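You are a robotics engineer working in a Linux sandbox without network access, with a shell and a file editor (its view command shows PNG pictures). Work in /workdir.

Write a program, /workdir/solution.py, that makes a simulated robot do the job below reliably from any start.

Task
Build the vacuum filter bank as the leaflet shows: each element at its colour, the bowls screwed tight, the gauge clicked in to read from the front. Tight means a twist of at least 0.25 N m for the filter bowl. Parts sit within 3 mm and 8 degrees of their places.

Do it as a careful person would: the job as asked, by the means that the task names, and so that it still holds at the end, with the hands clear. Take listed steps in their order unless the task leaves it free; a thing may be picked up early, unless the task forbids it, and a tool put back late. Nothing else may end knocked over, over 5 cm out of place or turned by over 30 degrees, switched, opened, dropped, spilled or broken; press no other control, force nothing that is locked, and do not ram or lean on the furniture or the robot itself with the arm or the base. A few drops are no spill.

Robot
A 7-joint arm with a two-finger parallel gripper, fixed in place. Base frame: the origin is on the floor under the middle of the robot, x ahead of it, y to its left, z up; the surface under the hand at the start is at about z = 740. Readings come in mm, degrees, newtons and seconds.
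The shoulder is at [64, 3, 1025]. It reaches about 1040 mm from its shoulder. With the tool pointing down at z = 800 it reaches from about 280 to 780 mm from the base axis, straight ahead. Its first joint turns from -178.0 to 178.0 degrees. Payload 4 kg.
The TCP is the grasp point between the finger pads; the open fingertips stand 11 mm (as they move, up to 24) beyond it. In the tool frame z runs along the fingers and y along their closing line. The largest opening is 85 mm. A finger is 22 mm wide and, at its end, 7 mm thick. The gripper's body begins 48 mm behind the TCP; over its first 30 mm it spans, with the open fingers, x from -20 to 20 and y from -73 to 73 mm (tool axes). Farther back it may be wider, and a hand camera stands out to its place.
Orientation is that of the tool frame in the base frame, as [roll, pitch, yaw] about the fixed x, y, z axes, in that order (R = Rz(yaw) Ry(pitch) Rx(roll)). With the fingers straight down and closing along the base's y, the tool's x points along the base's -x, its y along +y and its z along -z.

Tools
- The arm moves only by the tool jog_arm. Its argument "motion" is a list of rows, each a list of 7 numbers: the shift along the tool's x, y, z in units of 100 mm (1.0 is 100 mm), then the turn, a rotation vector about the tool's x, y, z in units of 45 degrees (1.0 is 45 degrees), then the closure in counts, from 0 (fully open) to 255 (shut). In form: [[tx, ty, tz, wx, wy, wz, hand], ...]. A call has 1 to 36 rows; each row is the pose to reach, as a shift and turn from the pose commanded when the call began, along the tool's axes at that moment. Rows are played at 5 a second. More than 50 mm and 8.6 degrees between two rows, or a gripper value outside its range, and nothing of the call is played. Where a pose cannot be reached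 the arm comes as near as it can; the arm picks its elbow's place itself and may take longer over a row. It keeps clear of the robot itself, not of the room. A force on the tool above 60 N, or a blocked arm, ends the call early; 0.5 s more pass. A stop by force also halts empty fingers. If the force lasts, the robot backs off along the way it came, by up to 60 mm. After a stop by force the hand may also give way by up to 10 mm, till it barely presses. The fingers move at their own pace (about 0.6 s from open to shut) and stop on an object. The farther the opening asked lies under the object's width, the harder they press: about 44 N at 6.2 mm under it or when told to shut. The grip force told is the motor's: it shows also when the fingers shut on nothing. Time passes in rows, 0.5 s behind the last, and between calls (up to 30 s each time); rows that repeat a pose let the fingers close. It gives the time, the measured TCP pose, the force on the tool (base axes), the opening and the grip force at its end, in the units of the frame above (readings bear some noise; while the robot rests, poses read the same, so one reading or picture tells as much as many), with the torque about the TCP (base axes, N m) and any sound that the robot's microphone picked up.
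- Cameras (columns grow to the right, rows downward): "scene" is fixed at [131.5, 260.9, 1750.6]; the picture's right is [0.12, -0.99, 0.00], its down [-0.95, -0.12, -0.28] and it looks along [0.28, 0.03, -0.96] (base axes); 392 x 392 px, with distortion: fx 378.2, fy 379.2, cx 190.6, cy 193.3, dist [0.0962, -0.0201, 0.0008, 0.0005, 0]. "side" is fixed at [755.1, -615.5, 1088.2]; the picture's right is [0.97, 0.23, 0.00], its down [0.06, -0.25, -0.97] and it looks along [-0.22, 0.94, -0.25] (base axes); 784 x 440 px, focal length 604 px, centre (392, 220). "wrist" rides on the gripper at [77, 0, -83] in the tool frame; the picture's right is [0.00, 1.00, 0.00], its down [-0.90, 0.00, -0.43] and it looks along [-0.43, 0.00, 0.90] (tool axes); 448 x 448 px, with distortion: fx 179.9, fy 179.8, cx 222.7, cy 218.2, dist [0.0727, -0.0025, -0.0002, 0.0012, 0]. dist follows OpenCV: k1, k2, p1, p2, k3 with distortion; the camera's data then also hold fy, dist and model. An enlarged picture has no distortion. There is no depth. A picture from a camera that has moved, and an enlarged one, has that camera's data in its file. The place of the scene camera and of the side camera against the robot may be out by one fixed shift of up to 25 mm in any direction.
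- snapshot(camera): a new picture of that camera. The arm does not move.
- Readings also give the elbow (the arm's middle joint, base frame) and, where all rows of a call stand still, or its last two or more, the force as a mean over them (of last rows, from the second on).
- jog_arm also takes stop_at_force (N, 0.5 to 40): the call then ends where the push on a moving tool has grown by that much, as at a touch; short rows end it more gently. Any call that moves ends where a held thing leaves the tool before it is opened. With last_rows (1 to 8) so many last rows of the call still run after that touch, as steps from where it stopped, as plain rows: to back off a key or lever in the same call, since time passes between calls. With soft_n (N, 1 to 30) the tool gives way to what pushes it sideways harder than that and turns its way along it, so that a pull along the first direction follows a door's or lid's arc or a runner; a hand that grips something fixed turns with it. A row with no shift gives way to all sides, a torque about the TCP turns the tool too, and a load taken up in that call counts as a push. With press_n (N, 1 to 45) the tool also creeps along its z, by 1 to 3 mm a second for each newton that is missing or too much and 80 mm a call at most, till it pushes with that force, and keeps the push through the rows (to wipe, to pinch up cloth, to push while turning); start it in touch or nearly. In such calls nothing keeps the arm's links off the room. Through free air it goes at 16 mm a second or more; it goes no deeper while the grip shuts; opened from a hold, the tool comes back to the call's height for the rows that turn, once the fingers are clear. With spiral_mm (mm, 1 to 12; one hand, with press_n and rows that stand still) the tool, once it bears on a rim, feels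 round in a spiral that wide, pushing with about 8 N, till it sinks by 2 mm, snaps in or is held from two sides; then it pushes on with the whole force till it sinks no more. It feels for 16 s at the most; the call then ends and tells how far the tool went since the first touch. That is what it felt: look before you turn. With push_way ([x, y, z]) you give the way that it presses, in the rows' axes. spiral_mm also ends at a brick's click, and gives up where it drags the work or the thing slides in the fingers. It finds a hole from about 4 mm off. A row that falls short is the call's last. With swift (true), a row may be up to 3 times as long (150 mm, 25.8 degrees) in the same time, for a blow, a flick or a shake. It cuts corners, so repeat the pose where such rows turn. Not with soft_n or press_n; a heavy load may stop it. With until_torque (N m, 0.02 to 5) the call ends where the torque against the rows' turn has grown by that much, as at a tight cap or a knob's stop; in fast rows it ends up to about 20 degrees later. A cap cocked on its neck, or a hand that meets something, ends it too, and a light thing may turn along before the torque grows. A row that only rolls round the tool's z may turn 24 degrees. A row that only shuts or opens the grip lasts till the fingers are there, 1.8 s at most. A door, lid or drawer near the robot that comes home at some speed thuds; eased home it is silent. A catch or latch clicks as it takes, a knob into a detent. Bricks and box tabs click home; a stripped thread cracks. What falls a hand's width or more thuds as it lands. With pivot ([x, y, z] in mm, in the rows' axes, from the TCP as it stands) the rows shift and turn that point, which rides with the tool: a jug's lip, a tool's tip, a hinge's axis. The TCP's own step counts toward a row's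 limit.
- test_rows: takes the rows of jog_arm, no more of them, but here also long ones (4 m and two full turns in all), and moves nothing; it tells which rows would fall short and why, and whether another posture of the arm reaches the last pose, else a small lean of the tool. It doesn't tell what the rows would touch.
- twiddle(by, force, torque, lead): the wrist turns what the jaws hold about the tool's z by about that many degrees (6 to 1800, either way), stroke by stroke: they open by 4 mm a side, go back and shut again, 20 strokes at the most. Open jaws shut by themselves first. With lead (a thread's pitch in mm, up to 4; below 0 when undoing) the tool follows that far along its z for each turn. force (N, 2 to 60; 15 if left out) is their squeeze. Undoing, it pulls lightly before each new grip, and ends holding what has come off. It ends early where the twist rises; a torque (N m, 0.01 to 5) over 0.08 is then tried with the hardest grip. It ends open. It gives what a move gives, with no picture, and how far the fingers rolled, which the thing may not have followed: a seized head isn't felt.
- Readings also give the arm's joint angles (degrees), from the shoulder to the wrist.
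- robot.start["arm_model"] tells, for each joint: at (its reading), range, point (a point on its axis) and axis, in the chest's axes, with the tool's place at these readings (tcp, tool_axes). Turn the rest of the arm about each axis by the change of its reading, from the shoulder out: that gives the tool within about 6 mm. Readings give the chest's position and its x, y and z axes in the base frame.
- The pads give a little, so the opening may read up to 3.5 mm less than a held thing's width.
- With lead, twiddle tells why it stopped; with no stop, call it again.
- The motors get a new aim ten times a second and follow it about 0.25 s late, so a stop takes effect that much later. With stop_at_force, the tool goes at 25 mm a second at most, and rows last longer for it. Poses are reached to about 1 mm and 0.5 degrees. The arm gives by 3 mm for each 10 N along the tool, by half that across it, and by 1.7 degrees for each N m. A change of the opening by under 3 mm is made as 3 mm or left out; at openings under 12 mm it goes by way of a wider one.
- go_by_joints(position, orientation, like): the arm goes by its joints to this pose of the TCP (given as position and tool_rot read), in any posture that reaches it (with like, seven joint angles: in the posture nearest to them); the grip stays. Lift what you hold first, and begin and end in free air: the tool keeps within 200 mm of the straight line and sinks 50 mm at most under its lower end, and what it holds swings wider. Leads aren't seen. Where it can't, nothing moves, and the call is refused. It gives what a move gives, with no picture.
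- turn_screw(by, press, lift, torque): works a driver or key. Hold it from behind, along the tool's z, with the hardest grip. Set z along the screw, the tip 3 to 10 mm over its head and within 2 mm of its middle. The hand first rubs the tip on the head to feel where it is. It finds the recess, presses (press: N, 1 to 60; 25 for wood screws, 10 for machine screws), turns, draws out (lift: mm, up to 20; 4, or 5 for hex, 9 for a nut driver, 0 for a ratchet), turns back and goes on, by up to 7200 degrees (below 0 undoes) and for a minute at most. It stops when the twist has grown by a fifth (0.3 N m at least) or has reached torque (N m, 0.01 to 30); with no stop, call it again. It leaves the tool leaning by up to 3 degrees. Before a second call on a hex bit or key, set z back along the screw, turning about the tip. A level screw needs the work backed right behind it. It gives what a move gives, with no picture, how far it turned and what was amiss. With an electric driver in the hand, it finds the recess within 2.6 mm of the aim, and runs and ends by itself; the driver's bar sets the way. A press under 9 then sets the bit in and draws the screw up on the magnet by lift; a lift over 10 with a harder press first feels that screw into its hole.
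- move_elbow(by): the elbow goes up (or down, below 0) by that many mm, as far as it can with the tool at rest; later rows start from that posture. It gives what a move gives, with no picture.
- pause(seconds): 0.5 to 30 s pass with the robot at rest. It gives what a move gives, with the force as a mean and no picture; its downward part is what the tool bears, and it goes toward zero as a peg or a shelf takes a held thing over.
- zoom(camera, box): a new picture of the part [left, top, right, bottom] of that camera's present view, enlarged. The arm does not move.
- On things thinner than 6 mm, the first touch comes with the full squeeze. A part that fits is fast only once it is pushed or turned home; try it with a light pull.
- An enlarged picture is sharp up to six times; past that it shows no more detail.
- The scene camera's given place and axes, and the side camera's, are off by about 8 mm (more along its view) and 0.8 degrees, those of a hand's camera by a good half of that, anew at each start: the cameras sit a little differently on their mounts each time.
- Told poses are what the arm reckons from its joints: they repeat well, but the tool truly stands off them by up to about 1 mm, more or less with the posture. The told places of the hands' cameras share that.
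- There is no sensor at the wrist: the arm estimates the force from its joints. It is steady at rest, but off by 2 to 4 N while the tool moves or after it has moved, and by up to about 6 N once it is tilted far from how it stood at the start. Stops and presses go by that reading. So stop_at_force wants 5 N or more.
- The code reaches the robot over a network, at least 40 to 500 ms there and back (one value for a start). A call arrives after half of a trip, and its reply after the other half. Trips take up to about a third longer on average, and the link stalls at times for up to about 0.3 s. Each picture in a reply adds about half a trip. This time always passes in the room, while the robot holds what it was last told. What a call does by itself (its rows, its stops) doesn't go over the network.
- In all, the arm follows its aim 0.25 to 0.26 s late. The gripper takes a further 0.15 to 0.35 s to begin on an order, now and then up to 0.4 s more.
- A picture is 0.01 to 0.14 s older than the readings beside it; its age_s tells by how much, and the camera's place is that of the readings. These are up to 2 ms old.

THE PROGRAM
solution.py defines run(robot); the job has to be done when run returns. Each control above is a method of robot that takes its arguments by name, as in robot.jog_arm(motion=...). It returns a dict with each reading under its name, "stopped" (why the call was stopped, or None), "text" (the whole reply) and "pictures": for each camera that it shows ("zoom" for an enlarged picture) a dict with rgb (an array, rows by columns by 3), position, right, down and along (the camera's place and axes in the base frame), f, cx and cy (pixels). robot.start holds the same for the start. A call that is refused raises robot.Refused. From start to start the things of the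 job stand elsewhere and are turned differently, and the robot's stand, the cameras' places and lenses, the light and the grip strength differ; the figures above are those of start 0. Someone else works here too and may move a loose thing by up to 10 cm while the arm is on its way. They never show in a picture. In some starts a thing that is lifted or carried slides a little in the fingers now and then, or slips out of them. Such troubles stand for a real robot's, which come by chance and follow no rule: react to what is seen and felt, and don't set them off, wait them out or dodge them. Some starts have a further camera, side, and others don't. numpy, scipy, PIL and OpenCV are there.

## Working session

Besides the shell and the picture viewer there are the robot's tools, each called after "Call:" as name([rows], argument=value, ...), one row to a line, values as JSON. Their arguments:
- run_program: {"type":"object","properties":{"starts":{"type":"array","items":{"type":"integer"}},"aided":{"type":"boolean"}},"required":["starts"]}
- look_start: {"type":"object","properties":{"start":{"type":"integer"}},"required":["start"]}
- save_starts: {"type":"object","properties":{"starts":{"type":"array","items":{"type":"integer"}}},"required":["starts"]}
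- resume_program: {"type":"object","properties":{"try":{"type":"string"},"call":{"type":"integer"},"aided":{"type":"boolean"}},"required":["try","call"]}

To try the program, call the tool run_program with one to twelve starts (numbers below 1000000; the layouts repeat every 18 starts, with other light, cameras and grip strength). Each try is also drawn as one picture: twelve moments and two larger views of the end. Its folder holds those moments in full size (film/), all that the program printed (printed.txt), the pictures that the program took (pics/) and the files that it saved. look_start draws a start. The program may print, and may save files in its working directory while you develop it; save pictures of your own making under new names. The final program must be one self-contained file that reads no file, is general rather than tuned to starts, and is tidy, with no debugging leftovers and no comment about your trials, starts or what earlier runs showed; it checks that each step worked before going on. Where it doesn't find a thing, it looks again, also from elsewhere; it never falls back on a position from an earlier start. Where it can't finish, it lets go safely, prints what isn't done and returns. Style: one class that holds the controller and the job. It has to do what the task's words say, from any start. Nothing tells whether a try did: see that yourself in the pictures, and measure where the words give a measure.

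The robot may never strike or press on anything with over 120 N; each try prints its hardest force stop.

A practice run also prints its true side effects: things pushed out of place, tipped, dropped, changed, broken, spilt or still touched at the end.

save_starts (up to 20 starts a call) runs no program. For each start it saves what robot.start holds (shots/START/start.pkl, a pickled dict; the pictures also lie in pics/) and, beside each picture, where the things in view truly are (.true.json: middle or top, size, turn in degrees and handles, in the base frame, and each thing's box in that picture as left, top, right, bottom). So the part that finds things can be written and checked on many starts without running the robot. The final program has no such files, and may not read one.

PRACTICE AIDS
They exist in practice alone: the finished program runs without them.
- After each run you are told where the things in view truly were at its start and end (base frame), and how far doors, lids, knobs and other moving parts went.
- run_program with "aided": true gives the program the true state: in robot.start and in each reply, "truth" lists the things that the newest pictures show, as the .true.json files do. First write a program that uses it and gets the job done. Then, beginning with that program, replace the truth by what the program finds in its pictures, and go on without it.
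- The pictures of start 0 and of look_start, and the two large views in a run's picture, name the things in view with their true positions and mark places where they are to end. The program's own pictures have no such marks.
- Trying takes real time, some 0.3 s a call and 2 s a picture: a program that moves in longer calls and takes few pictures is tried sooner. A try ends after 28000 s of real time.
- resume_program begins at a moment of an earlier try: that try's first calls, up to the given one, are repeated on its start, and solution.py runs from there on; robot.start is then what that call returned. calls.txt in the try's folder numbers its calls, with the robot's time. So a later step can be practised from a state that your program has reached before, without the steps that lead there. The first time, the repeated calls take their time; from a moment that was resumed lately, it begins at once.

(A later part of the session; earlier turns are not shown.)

Call:
run_program(starts=[0,1,2,3,4,5,6,7,9,10,12,16])

```text
start 0: the program ran to its end; ended at 614 s after 243 calls; force stops 0; side effects: none; picture: runs/040_start0/film.png
truly, at the start (base frame, mm): filter manifold middle [506.0, 237.0, 770.0], turned -49.0 degrees; seal ring middle [161.0, 450.0, 760.0], turned 135.0 degrees; core tube middle [108.0, 366.0, 765.0], turned -77.0 degrees; white filter element middle [408.0, 395.0, 769.0], turned -43.0 degrees; seal ring middle [221.0, 390.0, 760.0], turned 135.0 degrees; core tube middle [292.0, 401.0, 773.0], turned -47.0 degrees; yellow filter element middle [251.0, 578.0, 769.0], turned 135.0 degrees; seal ring middle [281.0, 330.0, 760.0], turned 135.0 degrees; core tube middle [419.0, 134.0, 765.0], turned -105.0 degrees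; green filter element middle [324.0, 494.0, 769.0], turned 135.0 degrees; filter bowl middle [684.0, 98.0, 782.0], turned 135.0 degrees; filter bowl middle [734.0, 31.0, 773.0], turned 38.0 degrees; filter bowl middle [810.0, -43.0, 773.0], turned -131.0 degrees; vacuum gauge middle [670.0, -37.0, 768.0], turned -45.0 degrees; parts board middle [706.0, -1.0, 751.0], turned -45.0 degrees
truly, at the end (base frame, mm): filter manifold middle [506.0, 237.0, 770.0], turned -49.0 degrees; seal ring middle [491.0, 254.0, 772.0], turned 44.0 degrees; core tube middle [108.0, 366.0, 765.0], turned -77.0 degrees; white filter element middle [408.0, 395.0, 769.0], turned -43.0 degrees; seal ring middle [439.0, 312.0, 772.0], turned -39.0 degrees; core tube middle [491.0, 255.0, 810.0], turned 156.0 degrees; yellow filter element middle [251.0, 577.0, 769.0], turned 135.0 degrees; seal ring middle [541.0, 196.0, 772.0], turned 164.0 degrees; core tube middle [439.0, 313.0, 810.0], turned -175.0 degrees; green filter element middle [324.0, 493.0, 769.0], turned 135.0 degrees; filter bowl middle [684.0, 98.0, 782.0], turned 135.0 degrees; filter bowl middle [734.0, 31.0, 773.0], turned 38.0 degrees; filter bowl middle [810.0, -43.0, 773.0], turned -131.0 degrees; vacuum gauge middle [670.0, -37.0, 768.0], turned -45.0 degrees; parts board middle [268.0, 437.0, 750.0], turned -45.0 degrees
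UNDONE [('core tube', 2), ('filter element', 0), ('filter element', 1), ('filter element', 2), ('filter bowl', 0), ('filter bowl', 1), ('filter bowl', 2), ('vacuum gauge', 3)] 8 troubles 9 cpu 115 MB 158

start 1: the program ran to its end; ended at 1171 s after 452 calls; force stops 0; side effects: none; picture: runs/040_start1/film.png
truly, at the start (base frame, mm): filter manifold middle [467.0, -186.0, 770.0], turned -101.0 degrees; seal ring middle [382.0, 205.0, 760.0], turned 90.0 degrees; core tube middle [418.0, 330.0, 765.0], turned 107.0 degrees; white filter element middle [511.0, 16.0, 769.0], turned -10.0 degrees; seal ring middle [382.0, 120.0, 760.0], turned 90.0 degrees; core tube middle [448.0, 141.0, 773.0], turned -97.0 degrees; yellow filter element middle [529.0, 235.0, 769.0], turned -140.0 degrees; seal ring middle [382.0, 35.0, 760.0], turned 90.0 degrees; core tube middle [353.0, -163.0, 765.0], turned 110.0 degrees; green filter element middle [515.0, 96.0, 769.0], turned 97.0 degrees; filter bowl middle [478.0, -411.0, 782.0], turned 99.0 degrees; filter bowl middle [492.0, -495.0, 782.0], turned 99.0 degrees; filter bowl middle [505.0, -579.0, 782.0], turned 99.0 degrees; vacuum gauge middle [413.0, -490.0, 765.0], turned -61.0 degrees; parts board middle [448.0, 120.0, 750.0], turned -90.0 degrees; leaflet middle [782.0, -152.0, 873.0], turned -81.0 degrees
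truly, at the end (base frame, mm): filter manifold middle [467.0, -186.0, 770.0], turned -101.0 degrees; seal ring middle [457.0, -238.0, 772.0], turned -174.0 degrees; core tube middle [457.0, -238.0, 810.0], turned 168.0 degrees; white filter element middle [485.0, -87.0, 806.0], turned -125.0 degrees; seal ring middle [472.0, -163.0, 772.0], turned -113.0 degrees; core tube middle [486.0, -87.0, 810.0], turned 126.0 degrees; yellow filter element middle [471.0, -163.0, 806.0], turned 48.0 degrees; seal ring middle [486.0, -86.0, 772.0], turned 17.0 degrees; core tube middle [472.0, -162.0, 810.0], turned -5.0 degrees; green filter element middle [457.0, -238.0, 806.0], turned -169.0 degrees; filter bowl middle [486.0, -87.0, 809.0], turned 20.0 degrees; filter bowl middle [472.0, -162.0, 809.0], turned -9.0 degrees; filter bowl middle [457.0, -238.0, 809.0], turned -133.0 degrees; vacuum gauge middle [445.0, -300.0, 791.0], turned -101.0 degrees; parts board middle [448.0, 120.0, 750.0], turned -90.0 degrees; parts board middle [437.0, -504.0, 751.0], turned -81.0 degrees
UNDONE [] 0 troubles 0 cpu 152 MB 176

start 2: the program ran to its end; ended at 5 s after 7 calls; force stops 0; side effects: none; picture: runs/040_start2/film.png
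truly, at the start (base frame, mm): filter manifold middle [373.0, 312.0, 770.0], turned -51.0 degrees; seal ring middle [54.0, 556.0, 760.0], turned 135.0 degrees; core tube middle [37.0, 503.0, 773.0], turned 36.0 degrees; white filter element middle [257.0, 548.0, 769.0], turned 78.0 degrees; seal ring middle [115.0, 496.0, 760.0], turned 135.0 degrees; core tube middle [146.0, 561.0, 773.0], turned -121.0 degrees; yellow filter element middle [134.0, 678.0, 769.0], turned 144.0 degrees; seal ring middle [175.0, 436.0, 760.0], turned 135.0 degrees; core tube middle [248.0, 298.0, 765.0], turned 51.0 degrees; green filter element middle [218.0, 600.0, 769.0], turned 135.0 degrees; filter bowl middle [590.0, 211.0, 782.0], turned 132.0 degrees; filter bowl middle [641.0, 140.0, 773.0], turned -85.0 degrees; filter bowl middle [703.0, 84.0, 782.0], turned 132.0 degrees; vacuum gauge middle [582.0, 103.0, 762.0], turned -4.0 degrees; parts board middle [161.0, 543.0, 750.0], turned -45.0 degrees
truly, at the end (base frame, mm): filter manifold middle [373.0, 312.0, 770.0], turned -51.0 degrees; seal ring middle [54.0, 556.0, 760.0], turned 135.0 degrees; core tube middle [37.0, 503.0, 773.0], turned 36.0 degrees; white filter element middle [257.0, 548.0, 769.0], turned 78.0 degrees; seal ring middle [115.0, 496.0, 760.0], turned 135.0 degrees; core tube middle [146.0, 561.0, 773.0], turned -121.0 degrees; yellow filter element middle [134.0, 678.0, 769.0], turned 144.0 degrees; seal ring middle [175.0, 436.0, 760.0], turned 135.0 degrees; core tube middle [248.0, 298.0, 765.0], turned 51.0 degrees; green filter element middle [218.0, 600.0, 769.0], turned 135.0 degrees; filter bowl middle [590.0, 211.0, 782.0], turned 132.0 degrees; filter bowl middle [641.0, 140.0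, 773.0], turned -85.0 degrees; filter bowl middle [703.0, 84.0, 782.0], turned 132.0 degrees; vacuum gauge middle [582.0, 103.0, 762.0], turned -4.0 degrees; parts board middle [161.0, 543.0, 750.0], turned -45.0 degrees
UNDONE [('seal ring', 0), ('seal ring', 1), ('seal ring', 2), ('core tube', 0), ('core tube', 1), ('core tube', 2), ('filter element', 0), ('filter element', 1), ('filter element', 2), ('filter bowl', 0), ('filter bowl', 1), ('filter bowl', 2), ('vacuum gauge', 3)] 13 troubles 3 cpu 0 MB 86

start 3: the program ran to its end; ended at 2301 s after 977 calls; force stops 0; side effects: none; picture: runs/040_start3/film.png
truly, at the start (base frame, mm): filter manifold middle [514.0, 305.0, 770.0], turned -47.0 degrees; seal ring middle [196.0, 556.0, 760.0], turned 135.0 degrees; core tube middle [98.0, 601.0, 765.0], turned 133.0 degrees; white filter element middle [419.0, 540.0, 769.0], turned 135.0 degrees; seal ring middle [256.0, 496.0, 760.0], turned 135.0 degrees; core tube middle [349.0, 515.0, 773.0], turned -108.0 degrees; yellow filter element middle [302.0, 637.0, 769.0], turned -5.0 degrees; seal ring middle [316.0, 436.0, 760.0], turned 135.0 degrees; core tube middle [499.0, 538.0, 765.0], turned -57.0 degrees; green filter element middle [359.0, 600.0, 769.0], turned 135.0 degrees; filter bowl middle [715.0, 198.0, 773.0], turned -22.0 degrees; filter bowl middle [759.0, 132.0, 782.0], turned 137.0 degrees; filter bowl middle [821.0, 74.0, 782.0], turned 137.0 degrees; vacuum gauge middle [700.0, 85.0, 765.0], turned -31.0 degrees; parts board middle [722.0, 92.0, 751.0], turned -43.0 degrees
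truly, at the end (base frame, mm): filter manifold middle [514.0, 305.0, 770.0], turned -47.0 degrees; seal ring middle [549.0, 266.0, 772.0], turned -100.0 degrees; core tube middle [550.0, 266.0, 810.0], turned -154.0 degrees; white filter element middle [446.0, 379.0, 806.0], turned 13.0 degrees; seal ring middle [446.0, 379.0, 772.0], turned 85.0 degrees; core tube middle [446.0, 379.0, 810.0], turned 129.0 degrees; yellow filter element middle [497.0, 322.0, 806.0], turned -158.0 degrees; seal ring middle [498.0, 322.0, 772.0], turned 64.0 degrees; core tube middle [497.0, 322.0, 810.0], turned 163.0 degrees; green filter element middle [551.0, 265.0, 806.0], turned -138.0 degrees; filter bowl middle [725.0, 222.0, 773.0], turned 66.0 degrees; filter bowl middle [445.0, 379.0, 809.0], turned 90.0 degrees; filter bowl middle [770.0, 49.0, 782.0], turned 15.0 degrees; vacuum gauge middle [700.0, 85.0, 765.0], turned -31.0 degrees; parts board middle [722.0, 92.0, 751.0], turned -43.0 degrees
UNDONE cut 3 troubles 9 cpu 285 MB 174

start 4: the program ran to its end; ended at 5 s after 7 calls; force stops 0; side effects: none; picture: runs/040_start4/film.png
truly, at the start (base frame, mm): filter manifold middle [423.0, 355.0, 770.0], turned -41.0 degrees; seal ring middle [90.0, 592.0, 760.0], turned 135.0 degrees; core tube middle [258.0, 727.0, 747.0], turned 135.0 degrees; white filter element middle [346.0, 546.0, 769.0], turned -121.0 degrees; seal ring middle [150.0, 532.0, 760.0], turned 135.0 degrees; core tube middle [201.0, 622.0, 773.0], turned -126.0 degrees; yellow filter element middle [150.0, 737.0, 765.0], turned 112.0 degrees; seal ring middle [210.0, 472.0, 760.0], turned 135.0 degrees; core tube middle [391.0, 607.0, 765.0], turned -41.0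 degrees; green filter element middle [274.0, 610.0, 769.0], turned -38.0 degrees; filter bowl middle [606.0, 234.0, 773.0], turned -124.0 degrees; filter bowl middle [678.0, 174.0, 782.0], turned 145.0 degrees; filter bowl middle [747.0, 125.0, 782.0], turned 145.0 degrees; vacuum gauge middle [622.0, 123.0, 765.0], turned -79.0 degrees; parts board middle [197.0, 578.0, 750.0], turned -45.0 degrees
truly, at the end (base frame, mm): filter manifold middle [423.0, 355.0, 770.0], turned -41.0 degrees; seal ring middle [90.0, 592.0, 760.0], turned 135.0 degrees; core tube middle [258.0, 727.0, 747.0], turned 135.0 degrees; white filter element middle [346.0, 546.0, 769.0], turned -121.0 degrees; seal ring middle [150.0, 532.0, 760.0], turned 135.0 degrees; core tube middle [201.0, 622.0, 773.0], turned -126.0 degrees; yellow filter element middle [150.0, 737.0, 765.0], turned 112.0 degrees; seal ring middle [210.0, 472.0, 760.0], turned 135.0 degrees; core tube middle [391.0, 607.0, 765.0], turned -41.0 degrees; green filter element middle [274.0, 610.0, 769.0], turned -38.0 degrees; filter bowl middle [606.0, 234.0, 773.0], turned -124.0 degrees; filter bowl middle [678.0, 174.0, 782.0], turned 145.0 degrees; filter bowl middle [747.0, 125.0, 782.0], turned 145.0 degrees; vacuum gauge middle [622.0, 123.0, 765.0], turned -79.0 degrees; parts board middle [197.0, 578.0, 750.0], turned -45.0 degrees
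UNDONE [('seal ring', 0), ('seal ring', 1), ('seal ring', 2), ('core tube', 0), ('core tube', 1), ('core tube', 2), ('filter element', 0), ('filter element', 1), ('filter element', 2), ('filter bowl', 0), ('filter bowl', 1), ('filter bowl', 2), ('vacuum gauge', 3)] 13 troubles 3 cpu 0 MB 86

start 5: the program ran to its end; ended at 1273 s after 507 calls; force stops 0; side effects: none; picture: runs/040_start5/film.png
truly, at the start (base frame, mm): filter manifold middle [415.0, 341.0, 770.0], turned -50.0 degrees; seal ring middle [90.0, 592.0, 760.0], turned 135.0 degrees; core tube middle [6.0, 534.0, 765.0], turned -105.0 degrees; white filter element middle [302.0, 576.0, 769.0], turned 56.0 degrees; seal ring middle [150.0, 532.0, 760.0], turned 135.0 degrees; core tube middle [214.0, 590.0, 773.0], turned 102.0 degrees; yellow filter element middle [223.0, 816.0, 761.0], turned -172.0 degrees; seal ring middle [210.0, 472.0, 760.0], turned 135.0 degrees; core tube middle [187.0, 381.0, 765.0], turned 45.0 degrees; green filter element middle [253.0, 635.0, 769.0], turned 135.0 degrees; filter bowl middle [643.0, 239.0, 773.0], turned 154.0 degrees; filter bowl middle [689.0, 166.0, 782.0], turned 137.0 degrees; filter bowl middle [752.0, 109.0, 782.0], turned 137.0 degrees; vacuum gauge middle [587.0, 123.0, 768.0], turned 50.0 degrees; parts board middle [652.0, 126.0, 751.0], turned -43.0 degrees
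truly, at the end (base frame, mm): filter manifold middle [415.0, 341.0, 770.0], turned -50.0 degrees; seal ring middle [450.0, 300.0, 772.0], turned 124.0 degrees; core tube middle [449.0, 301.0, 810.0], turned -42.0 degrees; white filter element middle [351.0, 419.0, 806.0], turned -70.0 degrees; seal ring middle [351.0, 419.0, 772.0], turned -69.0 degrees; core tube middle [351.0, 419.0, 810.0], turned -44.0 degrees; yellow filter element middle [401.0, 360.0, 806.0], turned 78.0 degrees; seal ring middle [400.0, 359.0, 772.0], turned -125.0 degrees; core tube middle [400.0, 360.0, 810.0], turned -96.0 degrees; green filter element middle [449.0, 301.0, 806.0], turned -129.0 degrees; filter bowl middle [449.0, 301.0, 809.0], turned -163.0 degrees; filter bowl middle [351.0, 419.0, 809.0], turned 63.0 degrees; filter bowl middle [400.0, 360.0, 809.0], turned 51.0 degrees; vacuum gauge middle [490.0, 252.0, 791.0], turned -51.0 degrees; parts board middle [652.0, 126.0, 751.0], turned -43.0 degrees
UNDONE [] 0 troubles 1 cpu 159 MB 159

start 6: the program ran to its end; ended at 1300 s after 483 calls; force stops 0; side effects: none; picture: runs/040_start6/film.png
truly, at the start (base frame, mm): filter manifold middle [488.0, 280.0, 770.0], turned -56.0 degrees; seal ring middle [161.0, 521.0, 760.0], turned 135.0 degrees; core tube middle [90.0, 566.0, 765.0], turned 23.0 degrees; white filter element middle [393.0, 489.0, 769.0], turned -154.0 degrees; seal ring middle [221.0, 461.0, 760.0], turned 135.0 degrees; core tube middle [296.0, 515.0, 773.0], turned -49.0 degrees; yellow filter element middle [291.0, 725.0, 761.0], turned 41.0 degrees; seal ring middle [281.0, 401.0, 760.0], turned 135.0 degrees; core tube middle [524.0, 404.0, 765.0], turned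 52.0 degrees; green filter element middle [324.0, 564.0, 769.0], turned 135.0 degrees; filter bowl middle [672.0, 153.0, 782.0], turned 139.0 degrees; filter bowl middle [736.0, 97.0, 782.0], turned 139.0 degrees; filter bowl middle [800.0, 41.0, 782.0], turned 139.0 degrees; vacuum gauge middle [669.0, 48.0, 765.0], turned -143.0 degrees
truly, at the end (base frame, mm): filter manifold middle [487.0, 279.0, 770.0], turned -55.0 degrees; seal ring middle [429.0, 361.0, 772.0], turned -67.0 degrees; core tube middle [518.0, 235.0, 810.0], turned 89.0 degrees; white filter element middle [430.0, 362.0, 806.0], turned 92.0 degrees; seal ring middle [474.0, 298.0, 772.0], turned -30.0 degrees; core tube middle [430.0, 362.0, 810.0], turned -178.0 degrees; yellow filter element middle [474.0, 299.0, 806.0], turned -160.0 degrees; seal ring middle [517.0, 236.0, 772.0], turned 125.0 degrees; core tube middle [474.0, 298.0, 810.0], turned -71.0 degrees; green filter element middle [518.0, 235.0, 806.0], turned -134.0 degrees; filter bowl middle [473.0, 299.0, 809.0], turned 28.0 degrees; filter bowl middle [517.0, 235.0, 809.0], turned -85.0 degrees; filter bowl middle [429.0, 362.0, 809.0], turned 52.0 degrees; vacuum gauge middle [554.0, 184.0, 791.0], turned -52.0 degrees; parts board middle [700.0, 56.0, 751.0], turned -41.0 degrees; parts board middle [268.0, 507.0, 750.0], turned -45.0 degrees
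UNDONE [] 0 troubles 1 cpu 151 MB 155

start 7: the program ran to its end; ended at 2307 s after 806 calls; force stops 0; side effects: none; picture: runs/040_start7/film.png
truly, at the start (base frame, mm): filter manifold middle [501.0, 298.0, 770.0], turned -48.0 degrees; seal ring middle [161.0, 521.0, 760.0], turned 135.0 degrees; core tube middle [158.0, 623.0, 747.0], turned -127.0 degrees; white filter element middle [384.0, 504.0, 769.0], turned 135.0 degrees; seal ring middle [221.0, 461.0, 760.0], turned 135.0 degrees; core tube middle [257.0, 544.0, 773.0], turned -113.0 degrees; yellow filter element middle [295.0, 617.0, 769.0], turned -83.0 degrees; seal ring middle [281.0, 401.0, 760.0], turned 135.0 degrees; core tube middle [179.0, 393.0, 765.0], turned 65.0 degrees; green filter element middle [324.0, 564.0, 769.0], turned 135.0 degrees; filter bowl middle [679.0, 173.0, 782.0], turned 138.0 degrees; filter bowl middle [742.0, 115.0, 782.0], turned 138.0 degrees; filter bowl middle [805.0, 58.0, 782.0], turned 138.0 degrees; vacuum gauge middle [708.0, 65.0, 768.0], turned -42.0 degrees; parts board middle [267.0, 508.0, 750.0], turned -45.0 degrees
truly, at the end (base frame, mm): filter manifold middle [501.0, 298.0, 770.0], turned -48.0 degrees; seal ring middle [485.0, 316.0, 772.0], turned -48.0 degrees; core tube middle [537.0, 260.0, 810.0], turned 9.0 degrees; white filter element middle [434.0, 372.0, 806.0], turned 23.0 degrees; seal ring middle [433.0, 372.0, 772.0], turned -38.0 degrees; core tube middle [433.0, 373.0, 810.0], turned 109.0 degrees; yellow filter element middle [485.0, 316.0, 806.0], turned 125.0 degrees; seal ring middle [536.0, 259.0, 772.0], turned -103.0 degrees; core tube middle [485.0, 316.0, 810.0], turned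 -103.0 degrees; green filter element middle [537.0, 260.0, 806.0], turned -137.0 degrees; filter bowl middle [485.0, 316.0, 809.0], turned 23.0 degrees; filter bowl middle [433.0, 373.0, 809.0], turned 66.0 degrees; filter bowl middle [725.0, 75.0, 791.0], turned 117.0 degrees; vacuum gauge middle [701.0, 68.0, 768.0], turned -65.0 degrees; parts board middle [267.0, 508.0, 750.0], turned -45.0 degrees
UNDONE cut 2 troubles 3 cpu 512 MB 215

start 9: the program ran to its end; ended at 833 s after 325 calls; force stops 0; side effects: none; picture: runs/040_start9/film.png
truly, at the start (base frame, mm): filter manifold middle [411.0, -196.0, 770.0], turned 90.0 degrees; seal ring middle [338.0, 204.0, 760.0], turned 88.0 degrees; core tube middle [235.0, 137.0, 765.0], turned -72.0 degrees; white filter element middle [485.0, 55.0, 769.0], turned 129.0 degrees; seal ring middle [335.0, 119.0, 760.0], turned 88.0 degrees; core tube middle [414.0, 159.0, 773.0], turned -111.0 degrees; yellow filter element middle [483.0, 239.0, 769.0], turned -75.0 degrees; seal ring middle [332.0, 34.0, 760.0], turned 88.0 degrees; core tube middle [555.0, -72.0, 765.0], turned 12.0 degrees; green filter element middle [481.0, 114.0, 769.0], turned 88.0 degrees; filter bowl middle [453.0, -415.0, 782.0], turned 90.0 degrees; filter bowl middle [453.0, -500.0, 782.0], turned 90.0 degrees; filter bowl middle [435.0, -586.0, 773.0], turned -29.0 degrees; vacuum gauge middle [348.0, -500.0, 768.0], turned -90.0 degrees; parts board middle [398.0, -500.0, 751.0], turned -90.0 degrees
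truly, at the end (base frame, mm): filter manifold middle [411.0, -196.0, 770.0], turned 90.0 degrees; seal ring middle [411.0, -297.0, 772.0], turned 63.0 degrees; core tube middle [410.0, -144.0, 810.0], turned -150.0 degrees; white filter element middle [411.0, -298.0, 806.0], turned 139.0 degrees; seal ring middle [411.0, -220.0, 772.0], turned 102.0 degrees; core tube middle [411.0, -298.0, 810.0], turned -96.0 degrees; yellow filter element middle [477.0, 190.0, 769.0], turned 112.0 degrees; seal ring middle [410.0, -143.0, 772.0], turned 81.0 degrees; core tube middle [411.0, -221.0, 810.0], turned 43.0 degrees; green filter element middle [481.0, 114.0, 769.0], turned 88.0 degrees; filter bowl middle [453.0, -415.0, 782.0], turned 90.0 degrees; filter bowl middle [402.0, -487.0, 782.0], turned 92.0 degrees; filter bowl middle [435.0, -586.0, 773.0], turned -29.0 degrees; vacuum gauge middle [348.0, -500.0, 768.0], turned -90.0 degrees; parts board middle [401.0, 117.0, 750.0], turned -92.0 degrees
UNDONE [('filter element', 1), ('filter element', 2), ('filter bowl', 0), ('filter bowl', 1), ('filter bowl', 2), ('vacuum gauge', 3)] 6 troubles 17 cpu 167 MB 156

start 10: the program ran to its end; ended at 1111 s after 424 calls; force stops 0; side effects: none; picture: runs/040_start10/film.png
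truly, at the start (base frame, mm): filter manifold middle [447.0, -92.0, 770.0], turned -95.0 degrees; seal ring middle [382.0, 305.0, 760.0], turned 90.0 degrees; core tube middle [330.0, 304.0, 773.0], turned 171.0 degrees; white filter element middle [512.0, 167.0, 769.0], turned 44.0 degrees; seal ring middle [382.0, 220.0, 760.0], turned 90.0 degrees; core tube middle [456.0, 220.0, 773.0], turned 90.0 degrees; yellow filter element middle [531.0, 340.0, 769.0], turned 50.0 degrees; seal ring middle [382.0, 135.0, 760.0], turned 90.0 degrees; core tube middle [630.0, 66.0, 765.0], turned 76.0 degrees; green filter element middle [528.0, 220.0, 769.0], turned 90.0 degrees; filter bowl middle [503.0, -315.0, 782.0], turned 90.0 degrees; filter bowl middle [503.0, -400.0, 782.0], turned 90.0 degrees; filter bowl middle [503.0, -485.0, 782.0], turned 90.0 degrees; vacuum gauge middle [398.0, -400.0, 768.0], turned -90.0 degrees; parts board middle [448.0, 220.0, 750.0], turned -90.0 degrees; leaflet middle [783.0, -86.0, 873.0], turned -87.0 degrees
truly, at the end (base frame, mm): filter manifold middle [447.0, -91.0, 770.0], turned -95.0 degrees; seal ring middle [450.0, -67.0, 772.0], turned -156.0 degrees; core tube middle [450.0, -67.0, 810.0], turned -15.0 degrees; white filter element middle [456.0, 9.0, 806.0], turned -87.0 degrees; seal ring middle [443.0, -144.0, 772.0], turned -172.0 degrees; core tube middle [456.0, 9.0, 810.0], turned -38.0 degrees; yellow filter element middle [450.0, -68.0, 806.0], turned -119.0 degrees; seal ring middle [456.0, 9.0, 772.0], turned -81.0 degrees; core tube middle [443.0, -144.0, 810.0], turned -163.0 degrees; green filter element middle [442.0, -145.0, 806.0], turned -171.0 degrees; filter bowl middle [443.0, -144.0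, 809.0], turned -117.0 degrees; filter bowl middle [456.0, 9.0, 809.0], turned 18.0 degrees; filter bowl middle [450.0, -67.0, 809.0], turned -14.0 degrees; vacuum gauge middle [437.0, -207.0, 791.0], turned -94.0 degrees; parts board middle [448.0, -400.0, 751.0], turned -90.0 degrees
UNDONE [] 0 troubles 0 cpu 133 MB 150

start 12: the program ran to its end; ended at 5 s after 7 calls; force stops 0; side effects: none; picture: runs/040_start12/film.png
truly, at the start (base frame, mm): filter manifold middle [421.0, 290.0, 770.0], turned -38.0 degrees; seal ring middle [90.0, 521.0, 760.0], turned 135.0 degrees; core tube middle [413.0, 706.0, 765.0], turned 149.0 degrees; white filter element middle [281.0, 516.0, 769.0], turned 69.0 degrees; seal ring middle [150.0, 461.0, 760.0], turned 135.0 degrees; core tube middle [224.0, 486.0, 773.0], turned 131.0 degrees; yellow filter element middle [158.0, 640.0, 769.0], turned 160.0 degrees; seal ring middle [210.0, 401.0, 760.0], turned 135.0 degrees; core tube middle [425.0, 496.0, 765.0], turned -120.0 degrees; green filter element middle [253.0, 564.0, 769.0], turned 135.0 degrees; filter bowl middle [614.0, 168.0, 782.0], turned 135.0 degrees; filter bowl middle [674.0, 108.0, 782.0], turned 135.0 degrees; filter bowl middle [734.0, 48.0, 782.0], turned 135.0 degrees; vacuum gauge middle [600.0, 34.0, 768.0], turned -45.0 degrees; parts board middle [197.0, 508.0, 750.0], turned -45.0 degrees
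truly, at the end (base frame, mm): filter manifold middle [421.0, 290.0, 770.0], turned -38.0 degrees; seal ring middle [90.0, 521.0, 760.0], turned 135.0 degrees; core tube middle [413.0, 706.0, 765.0], turned 149.0 degrees; white filter element middle [281.0, 516.0, 769.0], turned 69.0 degrees; seal ring middle [150.0, 461.0, 760.0], turned 135.0 degrees; core tube middle [224.0, 486.0, 773.0], turned 131.0 degrees; yellow filter element middle [158.0, 640.0, 769.0], turned 160.0 degrees; seal ring middle [210.0, 401.0, 760.0], turned 135.0 degrees; core tube middle [425.0, 496.0, 765.0], turned -120.0 degrees; green filter element middle [253.0, 564.0, 769.0], turned 135.0 degrees; filter bowl middle [614.0, 168.0, 782.0], turned 135.0 degrees; filter bowl middle [674.0, 108.0, 782.0], turned 135.0 degrees; filter bowl middle [734.0, 48.0, 782.0], turned 135.0 degrees; vacuum gauge middle [600.0, 34.0, 768.0], turned -45.0 degrees; parts board middle [197.0, 508.0, 750.0], turned -45.0 degrees
UNDONE [('seal ring', 0), ('seal ring', 1), ('seal ring', 2), ('core tube', 0), ('core tube', 1), ('core tube', 2), ('filter element', 0), ('filter element', 1), ('filter element', 2), ('filter bowl', 0), ('filter bowl', 1), ('filter bowl', 2), ('vacuum gauge', 3)] 13 troubles 3 cpu 0 MB 86

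start 16: the program ran to its end; ended at 1121 s after 407 calls; force stops 0; side effects: none; picture: runs/040_start16/film.png
truly, at the start (base frame, mm): filter manifold middle [473.0, -126.0, 770.0], turned -91.0 degrees; seal ring middle [382.0, 255.0, 760.0], turned 90.0 degrees; core tube middle [609.0, 325.0, 765.0], turned -179.0 degrees; white filter element middle [541.0, 96.0, 769.0], turned 99.0 degrees; seal ring middle [382.0, 170.0, 760.0], turned 90.0 degrees; core tube middle [496.0, 125.0, 773.0], turned 159.0 degrees; yellow filter element middle [528.0, 255.0, 769.0], turned 90.0 degrees; seal ring middle [382.0, 85.0, 760.0], turned 90.0 degrees; core tube middle [609.0, 31.0, 765.0], turned -72.0 degrees; green filter element middle [542.0, 151.0, 769.0], turned 157.0 degrees; filter bowl middle [504.0, -363.0, 782.0], turned 89.0 degrees; filter bowl middle [503.0, -448.0, 782.0], turned 89.0 degrees; filter bowl middle [501.0, -533.0, 782.0], turned 89.0 degrees; vacuum gauge middle [398.0, -446.0, 768.0], turned -91.0 degrees; parts board middle [448.0, -447.0, 751.0], turned -91.0 degrees
truly, at the end (base frame, mm): filter manifold middle [472.0, -126.0, 770.0], turned -91.0 degrees; seal ring middle [472.0, -102.0, 772.0], turned -5.0 degrees; core tube middle [471.0, -179.0, 810.0], turned -88.0 degrees; white filter element middle [474.0, -25.0, 806.0], turned -51.0 degrees; seal ring middle [474.0, -24.0, 772.0], turned 14.0 degrees; core tube middle [474.0, -25.0, 810.0], turned 40.0 degrees; yellow filter element middle [472.0, -102.0, 806.0], turned -87.0 degrees; seal ring middle [471.0, -178.0, 772.0], turned -142.0 degrees; core tube middle [472.0, -101.0, 810.0], turned 139.0 degrees; green filter element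 middle [471.0, -178.0, 806.0], turned -86.0 degrees; filter bowl middle [472.0, -102.0, 809.0], turned -11.0 degrees; filter bowl middle [471.0, -179.0, 809.0], turned -119.0 degrees; filter bowl middle [474.0, -25.0, 809.0], turned 20.0 degrees; vacuum gauge middle [470.0, -242.0, 791.0], turned -90.0 degrees; parts board middle [448.0, -447.0, 751.0], turned -91.0 degrees; leaflet middle [784.0, -170.0, 873.0], turned -101.0 degrees
UNDONE [] 0 troubles 0 cpu 137 MB 148
```

```bash
cd /workdir; cp solution.py /tmp/sol_040.py; for s in 2 4 12; do cat runs/040_start$s/log.txt | cut -c1-330 | head -5; done; echo; grep -v "confirm\|track\| hold \|ref moved" runs/040_start0/log.txt | cut -c1-220 | head -70
```

```text
[   0 c0 #-1] unfold
[   2 c2 #-1] !! TROUBLE in unfold : it found no way there; nothing moved
[   2 c2 #-1] print: trouble: it found no way there; nothing moved
[   2 c2 #-1] unfold
[   3 c4 #-1] !! TROUBLE in unfold : it found no way there; nothing moved
[   0 c0 #-1] unfold
[   2 c2 #-1] !! TROUBLE in unfold : it found no way there; nothing moved
[   2 c2 #-1] print: trouble: it found no way there; nothing moved
[   2 c2 #-1] unfold
[   3 c4 #-1] !! TROUBLE in unfold : it found no way there; nothing moved
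[   0 c0 #-1] unfold
[   2 c2 #-1] !! TROUBLE in unfold : it found no way there; nothing moved
[   2 c2 #-1] print: trouble: it found no way there; nothing moved
[   2 c2 #-1] unfold
[   3 c4 #-1] !! TROUBLE in unfold : it found no way there; nothing moved

[   0 c0 #-1] unfold
[  92 c18 #7] seat [-3.5, 1.0, -6.5] [0.2, -0.1, -0.8] manifold [506.8, 236.0, 739.8] [0.1, -0.0, -48.3]
[  94 c20 #8] jaws 0.59
[  99 c22 #9] leaflet [(array([635., 382.]), -49)]
[ 128 c32 #14] examine seal ring [221. 389. 759.] -> ([220.6, 390.1, 760.5], 'tilt', 0.0, 0.86, None, False)
[ 139 c36 #16] examine seal ring [160. 449. 759.] -> ([160.5, 450.4, 760.5], 'tilt', 0.0, 0.89, None, False)
[ 150 c40 #18] examine seal ring [279. 329. 758.] -> ([280.7, 329.9, 760.5], 'tilt', 0.0, 0.85, None, False)
[ 163 c44 #20] examine core tube [419. 133. 763.] -> ([419.1, 133.9, 765.0], 'tilt', 0.0, 0.67, None, False)
[ 173 c48 #22] examine core tube [292. 401. 772.] -> ([291.9, 400.6, 773.0], 'tilt', 0.0, 0.7, None, False)
[ 179 c49 #22]    q [10, 27, -47, 133, -12, 29, 38] [73, 291, 862, 24, -8, 9]
[ 179 c50 #23] unfold
[ 192 c53 #23]    ! [64.2, 299.0, 896.2] F [0.4, -0.9, 0.9] w 40.5 out of reach, approached as far as the arm can: row 9 (row 9: the arm would meet the robot's body; short by 18.0 mm and 2.0 degrees)
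[ 192 c53 #23] !! TROUBLE in survey : a move ended early (out of reach)
[ 192 c53 #23] print: trouble: a move ended early (out of reach)
[ 192 c53 #23] unfold
[ 200 c55 #23] checkpoint 55 seal ring
[ 200 c55 #23] == install seal ring 0
[ 200 c55 #23] grip seal ring at [221. 390. 758.] stance [72, 430, 778, -31, 10, -17] lean 0.0 w 9.0 True 0.2s
[ 245 c77 #28] measure seal ring 0 True 0.61 [0.1, -0.1, 1.6] [1.0, 0.3, -0.0]
[ 245 c77 #28] == install seal ring 1
[ 245 c77 #28] grip seal ring at [160. 450. 758.] stance [74, 471, 778, 30, 10, 18] lean 0.0 w 9.0 True 0.1s
[ 292 c99 #33] measure seal ring 1 True 0.51 [0.3, -0.1, -1.2] [-1.0, 0.5, -0.0]
[ 292 c99 #33] == install seal ring 2
[ 292 c99 #33] grip seal ring at [281. 330. 758.] stance [60, 409, 778, -29, 13, -25] lean 0.0 w 9.0 True 0.2s
[ 334 c120 #38] measure seal ring 2 True 0.78 [0.0, -0.1, -0.0] [-0.1, -0.2, 0.0]
[ 334 c120 #38] checkpoint 120 core tube
[ 334 c120 #38] == install core tube 0
[ 334 c120 #38] grip core tube at [419. 134. 740.] stance [20, 383, 791, 0, 0, -7] lean 0 w 16.0 True 0.2s
[ 364 c134 #42]    ! [440.3, 311.0, 836.5] F [0.5, -0.5, 0.4] w 15.1 stopped in row 15: TOUCH
[ 364 c134 #42] lower core tube calls 3 at [0.2, -0.1, -0.8]
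[ 368 c137 #43] measure core tube 0 True 0.61 [-0.0, 0.0, 1.2] [0.4, 0.6, -0.0]
[ 368 c137 #43] == install core tube 1
[ 368 c137 #43] grip core tube at [292. 401. 748.] stance [60, 463, 799, 0, 0, 2] lean 0 w 16.0 True 0.3s
[ 402 c151 #47]    ! [490.2, 254.9, 836.0] F [1.4, 0.4, 1.4] w 14.8 stopped in row 15: TOUCH
[ 402 c151 #47] lower core tube calls 3 at [-0.1, -0.1, 0.6]
[ 406 c154 #48] measure core tube 1 True 0.74 [0.1, 0.1, 0.9] [0.2, 0.5, -0.0]
[ 406 c154 #48] == install core tube 2
[ 430 c163 #52]    ! [76.0, 289.7, 894.7] F [0.4, -0.9, 0.4] w 26.9 out of reach, approached as far as the arm can: row 8 (row 8: the arm would meet the robot's body; short by 14.0 mm and 7.0 degrees)
[ 430 c163 #52] !! TROUBLE in install : a move ended early (out of reach)
[ 430 c163 #52] print: trouble: a move ended early (out of reach)
[ 430 c163 #52] unfold
[ 435 c165 #52] == install core tube 2
[ 455 c174 #56]    ! [75.6, 291.9, 894.8] F [0.2, -0.2, -0.3] w 26.9 out of reach, approached as far as the arm can: row 8 (row 8: the arm would meet the robot's body; short by 14.0 mm and 7.0 degrees)
[ 455 c174 #56] !! TROUBLE in install : a move ended early (out of reach)
[ 455 c174 #56] print: trouble: a move ended early (out of reach)
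[ 455 c174 #56] unfold
[ 460 c176 #56] == install core tube 2
[ 482 c185 #60]    ! [74.9, 291.2, 894.4] F [1.5, -0.4, -0.3] w 26.9 out of reach, approached as far as the arm can: row 8 (row 8: the arm would meet the robot's body; short by 13.0 mm and 7.0 degrees)
[ 482 c185 #60] !! TROUBLE in install : a move ended early (out of reach)
[ 482 c185 #60] print: trouble: a move ended early (out of reach)
[ 482 c185 #60] unfold
[ 486 c187 #60] == install core tube 2
[ 506 c196 #64]    ! [75.1, 290.8, 894.0] F [-0.3, -0.7, -0.4] w 26.9 out of reach, approached as far as the arm can: row 8 (row 8: the arm would meet the robot's body; short by 13.0 mm and 7.0 degrees)
[ 506 c196 #64] !! TROUBLE in install : a move ended early (out of reach)
[ 506 c196 #64] print: trouble: a move ended early (out of reach)
[ 506 c196 #64] unfold
[ 511 c198 #64] == install core tube 2
[ 531 c207 #68]    ! [76.0, 291.3, 894.9] F [1.3, 0.0, 0.0] w 26.9 out of reach, approached as far as the arm can: row 8 (row 8: the arm would meet the robot's body; short by 13.0 mm and 7.0 degrees)
[ 531 c207 #68] !! TROUBLE in install : a move ended early (out of reach)
[ 531 c207 #68] print: trouble: a move ended early (out of reach)
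[ 531 c207 #68] unfold
[ 536 c209 #68] == install core tube 2
[ 557 c218 #72]    ! [75.9, 291.1, 894.6] F [1.5, 0.8, 0.7] w 26.9 out of reach, approached as far as the arm can: row 8 (row 8: the arm would meet the robot's body; short by 13.0 mm and 7.0 degrees)
[ 557 c218 #72] !! TROUBLE in install : a move ended early (out of reach)
[ 557 c218 #72] print: trouble: a move ended early (out of reach)
[ 557 c218 #72] unfold
[ 562 c220 #72] == install core tube 2
[ 582 c229 #76]    ! [76.2, 290.1, 894.5] F [0.6, -0.3, 0.6] w 26.9 out of reach, approached as far as the arm can: row 8 (row 8: the arm would meet the robot's body; short by 14.0 mm and 7.0 degrees)
[ 582 c229 #76] !! TROUBLE in install : a move ended early (out of reach)
[ 582 c229 #76] print: trouble: a move ended early (out of reach)
```

```bash
cd /workdir; sed -n '/== install filter bowl 0/,$p' runs/040_start1/log.txt | cut -c1-250 | grep -v "confirm\| hold \|ref moved"
```

```text
[ 649 c251 #83] == install filter bowl 0
[ 649 c251 #83] grip filter bowl at [ 477. -411.  748.] stance [-45, 586, 807, 0, 0, -3] lean 0 w 49.0 True 0.1s
[ 672 c260 #86] track 0.89 [-0.4, 0.1, 0.4] [-0.0, 0.0, -0.0]
[ 680 c263 #86]    ! [486.6, -86.3, 843.5] F [-0.5, -0.1, -0.1] w 48.4 stopped in row 7: TOUCH
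[ 680 c263 #86] lower filter bowl calls 3 at [0.1, -0.0, -6.0]
[ 697 c269 #86] twist by 280 step 8 -> 279.5 False T0 0.05 p [486.3, -86.8, 840.0] rot [180.0, -0.2, -151.4] F [-4.2, 0.4, 7.7] T [0.07, 0.14, 0.13] w 48.4 28.8 q [-18, 33, -10, 105, 8, 43, -147]
[ 715 c275 #86] twist by 280 step 8 -> 280.0 False T0 0.10 p [485.6, -87.3, 834.5] rot [179.9, 0.1, -151.8] F [-1.1, -0.1, 8.0] T [0.17, 0.18, 0.14] w 49.1 28.7 q [-27, 35, -22, 105, 18, 43, -157]
[ 734 c281 #86] twist by 280 step 8 -> 279.9 False T0 0.16 p [485.9, -87.0, 832.5] rot [180.0, -0.4, -151.5] F [-4.6, -1.1, 10.7] T [0.06, 0.08, 0.15] w 48.8 28.9 q [-26, 35, -21, 105, 18, 43, -156]
[ 747 c286 #86] twist by 141 step 8 -> 140.5 False T0 0.07 p [486.5, -86.9, 831.0] rot [180.0, -0.3, -12.0] F [-5.0, -3.0, 9.7] T [0.45, 0.02, 0.08] w 49.1 28.4 q [-52, 57, -72, 105, 61, 67, -54]
[ 756 c287 #86] twist by 100 step 3 -> 99.9 False T0 0.08 p [486.1, -87.3, 830.2] rot [-180.0, -0.4, -111.9] F [-4.1, -1.7, 7.9] T [0.4, 0.41, 0.12] w 49.1 29.3 q [-41, 42, -45, 105, 39, 50, -136]
[ 758 c288 #86]    ! [486.3, -86.4, 829.7] F [0.5, -1.7, -0.6] w 48.4 stopped in row 7: the torque grew by the amount asked; the commanded pose is now the measured one
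[ 758 c288 #86] twist by 40 step 3 -> 13.2 True T0 0.12 p [486.3, -86.4, 829.7] rot [-179.9, -0.2, -125.1] F [0.5, -1.7, -0.6] T [0.31, 0.28, -0.37] w 48.4 28.9 q [-38, 40, -41, 105, 35, 48, -146]
[ 769 c293 #86]    ! [487.1, -88.2, 834.4] F [2.9, -0.3, -1.3] w 48.4 stopped in row 3: the torque grew by the amount asked; the commanded pose is now the measured one
[ 769 c293 #86] twist by 100 step 3 -> 6.9 True T0 -0.08 p [487.1, -88.2, 834.4] rot [-180.0, 0.4, 121.9] F [2.9, -0.3, -1.3] T [-0.28, 0.73, -0.06] w 48.4 28.8 q [-54, 74, -93, 104, 74, 89, 71]
[ 769 c293 #86] screwed 1093.0
[ 773 c295 #86] == install filter bowl 1
[ 773 c295 #86] grip filter bowl at [ 505. -579.  748.] stance [-52, 727, 807, 0, -15, -2] lean 15 w 49.0 False 0.2s
[ 792 c303 #88] set_down filter bowl
[ 802 c307 #89]    ! [578.9, -328.6, 799.7] F [-0.3, -1.4, 0.5] w 48.8 stopped in row 12: TOUCH
[ 812 c313 #91] examine filter bowl [ 581. -332.  774.] -> None
[ 812 c313 #91] grip filter bowl at [ 491. -495.  748.] stance [-49, 657, 807, 0, 0, 4] lean 0 w 49.0 True 0.1s
[ 832 c322 #94] track 0.85 [0.1, -0.4, -0.2] [0.0, 0.0, 0.1]
[ 842 c325 #94]    ! [471.0, -162.5, 840.6] F [0.8, -1.3, -0.1] w 48.8 stopped in row 9: TOUCH
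[ 842 c325 #94] lower filter bowl calls 3 at [0.1, 0.1, -4.9]
[ 862 c331 #94] twist by 280 step 8 -> 280.0 False T0 -0.02 p [471.5, -162.5, 839.4] rot [179.9, 0.2, -161.8] F [2.5, -1.2, 7.9] T [0.42, 0.14, 0.2] w 48.8 28.7 q [-41, 36, -28, 103, 23, 46, -161]
[ 882 c337 #94] twist by 280 step 8 -> 279.8 False T0 0.08 p [470.8, -162.8, 834.1] rot [179.9, -0.2, -161.5] F [3.0, -0.9, 7.9] T [0.23, 0.25, 0.12] w 49.1 29.3 q [-35, 35, -20, 104, 16, 44, -154]
[ 902 c343 #94] twist by 280 step 8 -> 280.1 False T0 0.03 p [470.8, -162.6, 832.0] rot [-179.7, -0.1, -161.7] F [2.9, -0.3, 7.5] T [0.03, 0.3, 0.14] w 49.1 28.7 q [-41, 37, -29, 104, 25, 45, -162]
[ 916 c348 #94] twist by 140 step 8 -> 139.9 False T0 0.03 p [472.1, -162.9, 831.2] rot [-179.8, -0.2, -21.5] F [1.9, 0.7, 10.6] T [0.3, -0.13, 0.14] w 48.8 29.0 q [-60, 54, -66, 103, 56, 63, -48]
[ 924 c349 #94] twist by 100 step 3 -> 99.8 False T0 0.14 p [470.9, -163.0, 830.5] rot [-179.8, -0.3, -121.3] F [5.9, 3.3, 7.1] T [-0.02, -0.12, 0.15] w 48.8 28.5 q [-46, 40, -38, 104, 33, 48, -129]
[ 926 c350 #94]    ! [470.7, -163.1, 830.3] F [2.2, -0.8, 0.2] w 48.8 stopped in row 4: the torque grew by the amount asked; the commanded pose is now the measured one
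[ 926 c350 #94] twist by 40 step 3 -> 9.2 True T0 0.15 p [470.7, -163.1, 830.3] rot [-179.8, -0.3, -130.5] F [2.2, -0.8, 0.2] T [0.14, 0.15, -0.32] w 48.8 28.6 q [-44, 39, -35, 104, 30, 47, -136]
[ 929 c353 #94]    ! [470.8, -163.0, 830.3] F [3.2, -0.9, -1.1] w 48.4 stopped in row 2: the torque grew by the amount asked; the commanded pose is now the measured one
[ 929 c353 #94] twist by 31 step 3 -> 1.2 True T0 0.07 p [470.8, -163.0, 830.3] rot [-179.9, -0.4, -131.1] F [3.2, -0.9, -1.1] T [0.22, 0.35, -0.13] w 48.4 29.0 q [-44, 39, -34, 104, 30, 47, -136]
[ 929 c353 #94] screwed 1088.8
[ 933 c355 #94] == install filter bowl 2
[ 945 c361 #97] examine filter bowl [ 580. -332.  771.] -> None
[ 958 c366 #99]    q [-90, 22, -87, 105, 27, 68, -29] [-25, 362, 1032, 0, -8, -1]
[ 958 c367 #100] unfold
[ 991 c379 #105] examine filter bowl [ 580. -332.  773.] -> ([580.9, -331.0, 774.2], 'tilt', 0.0, 0.66, None, False)
[ 991 c379 #105] survey: boards [(True, array([447., 120.])), (False, array([ 436., -504.]))] lacking [0, 0, 0, 0, 0]
[ 991 c379 #105] grip filter bowl at [ 581. -331.  740.] stance [-32, 617, 799, 0, 0, 4] lean 0 w 49.0 True 0.0s
[1012 c388 #108] track 0.89 [0.3, 0.3, 0.1] [0.0, -0.0, -0.0]
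[1020 c391 #108]    ! [456.8, -238.4, 840.6] F [1.6, -1.5, 1.7] w 49.1 stopped in row 7: TOUCH
[1020 c391 #108] lower filter bowl calls 3 at [-0.1, -0.0, -6.0]
[1033 c396 #108] twist by 280 step 8 -> 279.7 False T0 0.10 p [456.4, -238.0, 839.2] rot [180.0, 0.3, -170.9] F [0.6, 0.9, 7.6] T [0.17, 0.13, 0.25] w 48.8 29.1 q [-1, 41, 47, 102, -37, 54, -106]
[1051 c402 #108] twist by 280 step 8 -> 280.0 False T0 0.22 p [457.5, -237.7, 834.1] rot [-180.0, 0.0, -171.4] F [-0.5, -0.3, 7.1] T [0.2, 0.12, 0.14] w 49.1 28.7 q [-41, 37, -16, 100, 13, 45, -152]
[1069 c408 #108] twist by 280 step 8 -> 280.0 False T0 0.09 p [457.2, -238.0, 832.2] rot [180.0, 0.1, -171.0] F [-0.1, 2.0, 6.9] T [0.01, -0.11, 0.16] w 48.8 29.0 q [-42, 37, -16, 100, 14, 45, -152]
[1083 c413 #108] twist by 140 step 8 -> 140.2 False T0 0.01 p [456.7, -238.0, 831.1] rot [179.7, 0.2, -31.1] F [2.9, 4.4, 8.5] T [-0.07, 0.28, 0.19] w 49.1 28.2 q [-66, 52, -60, 99, 52, 62, -44]
[1091 c414 #108] twist by 100 step 3 -> 99.7 False T0 0.19 p [457.2, -238.0, 830.3] rot [179.6, 0.1, -130.8] F [2.2, 3.0, 9.9] T [0.23, 0.17, 0.23] w 49.1 28.9 q [-51, 40, -32, 99, 27, 48, -123]
[1093 c415 #108]    ! [455.6, -239.3, 830.0] F [1.7, -0.5, 0.8] w 48.4 stopped in row 5: the torque grew by the amount asked; the commanded pose is now the measured one
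[1093 c415 #108] twist by 40 step 3 -> 12.9 True T0 0.23 p [455.6, -239.3, 830.0] rot [179.7, 0.0, -143.7] F [1.7, -0.5, 0.8] T [0.65, 0.56, -0.05] w 48.4 29.0 q [-49, 39, -27, 100, 23, 47, -133]
[1103 c420 #108]    ! [457.3, -239.3, 835.0] F [2.3, -0.8, 1.2] w 48.4 stopped in row 3: the torque grew by the amount asked; the commanded pose is now the measured one
[1103 c420 #108] twist by 100 step 3 -> 5.4 True T0 -0.02 p [457.3, -239.3, 835.0] rot [-179.9, 0.1, 103.5] F [2.3, -0.8, 1.2] T [0.19, 0.8, -0.23] w 48.4 29.1 q [-71, 71, -87, 98, 72, 85, 78]
[1103 c420 #108] screwed 1092.5
[1107 c422 #108] checkpoint 422 vacuum gauge
[1107 c422 #108] == install vacuum gauge 3
[1107 c422 #108] grip vacuum gauge at [ 412. -490.  748.] stance [-54, 603, 792, 0, 0, -1] lean 0 w 40.0 True 0.3s
[1128 c431 #111] track 0.89 [0.5, 0.2, 0.7] [0.0, 0.0, 0.0]
[1130 c433 #112] track 0.86 [0.7, 0.0, 0.3] [-0.0, 0.0, -0.0]
[1137 c436 #112]    ! [445.3, -300.0, 818.7] F [0.9, -2.1, 1.2] w 39.8 stopped in row 11: TOUCH
[1137 c436 #112] lower vacuum gauge calls 3 at [-0.9, -0.5, -0.8]
[1141 c437 #112]    ! [445.4, -299.7, 817.2] F [-3.6, 2.5, 19.0] w 39.8 heard: snap
[1146 c441 #113] track 0.86 [0.0, 0.2, -0.2] [-0.0, 0.0, -0.1]
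[1146 c441 #113] measure vacuum gauge 3 True 0.85 [-0.1, 0.0, 0.8] [-0.5, -1.2, 0.0]
[1150 c442 #113]    q [-80, 31, -94, 132, 59, 45, -62] [-11, 339, 927, 0, -20, -1]
[1150 c443 #114] track 0.96 [-1.6, -0.5, -0.7] [0.0, 0.0, 0.2]
[1150 c443 #114] measure filter bowl 0 True 0.45 [0.1, -0.0, -0.2] [-0.4, 0.0, 0.0]
[1150 c443 #114] unfold
[1164 c447 #115] track 0.94 [0.3, 0.1, -0.3] [-0.0, 0.0, 0.0]
[1164 c447 #115] measure filter bowl 1 True 0.5 [0.1, -0.0, -0.1] [-0.5, -0.0, 0.0]
[1166 c449 #116] track 0.94 [-0.0, 0.3, 0.1] [-0.0, -0.0, -0.0]
[1166 c449 #116] measure vacuum gauge 3 True 0.72 [0.0, -0.0, -0.0] [-0.8, 0.1, 0.0]
[1168 c451 #117] track 0.94 [0.2, -0.4, -0.0] [-0.0, 0.0, 0.0]
[1168 c451 #117] measure filter bowl 2 True 0.53 [0.0, -0.1, 0.4] [-0.2, -0.1, 0.0]
```

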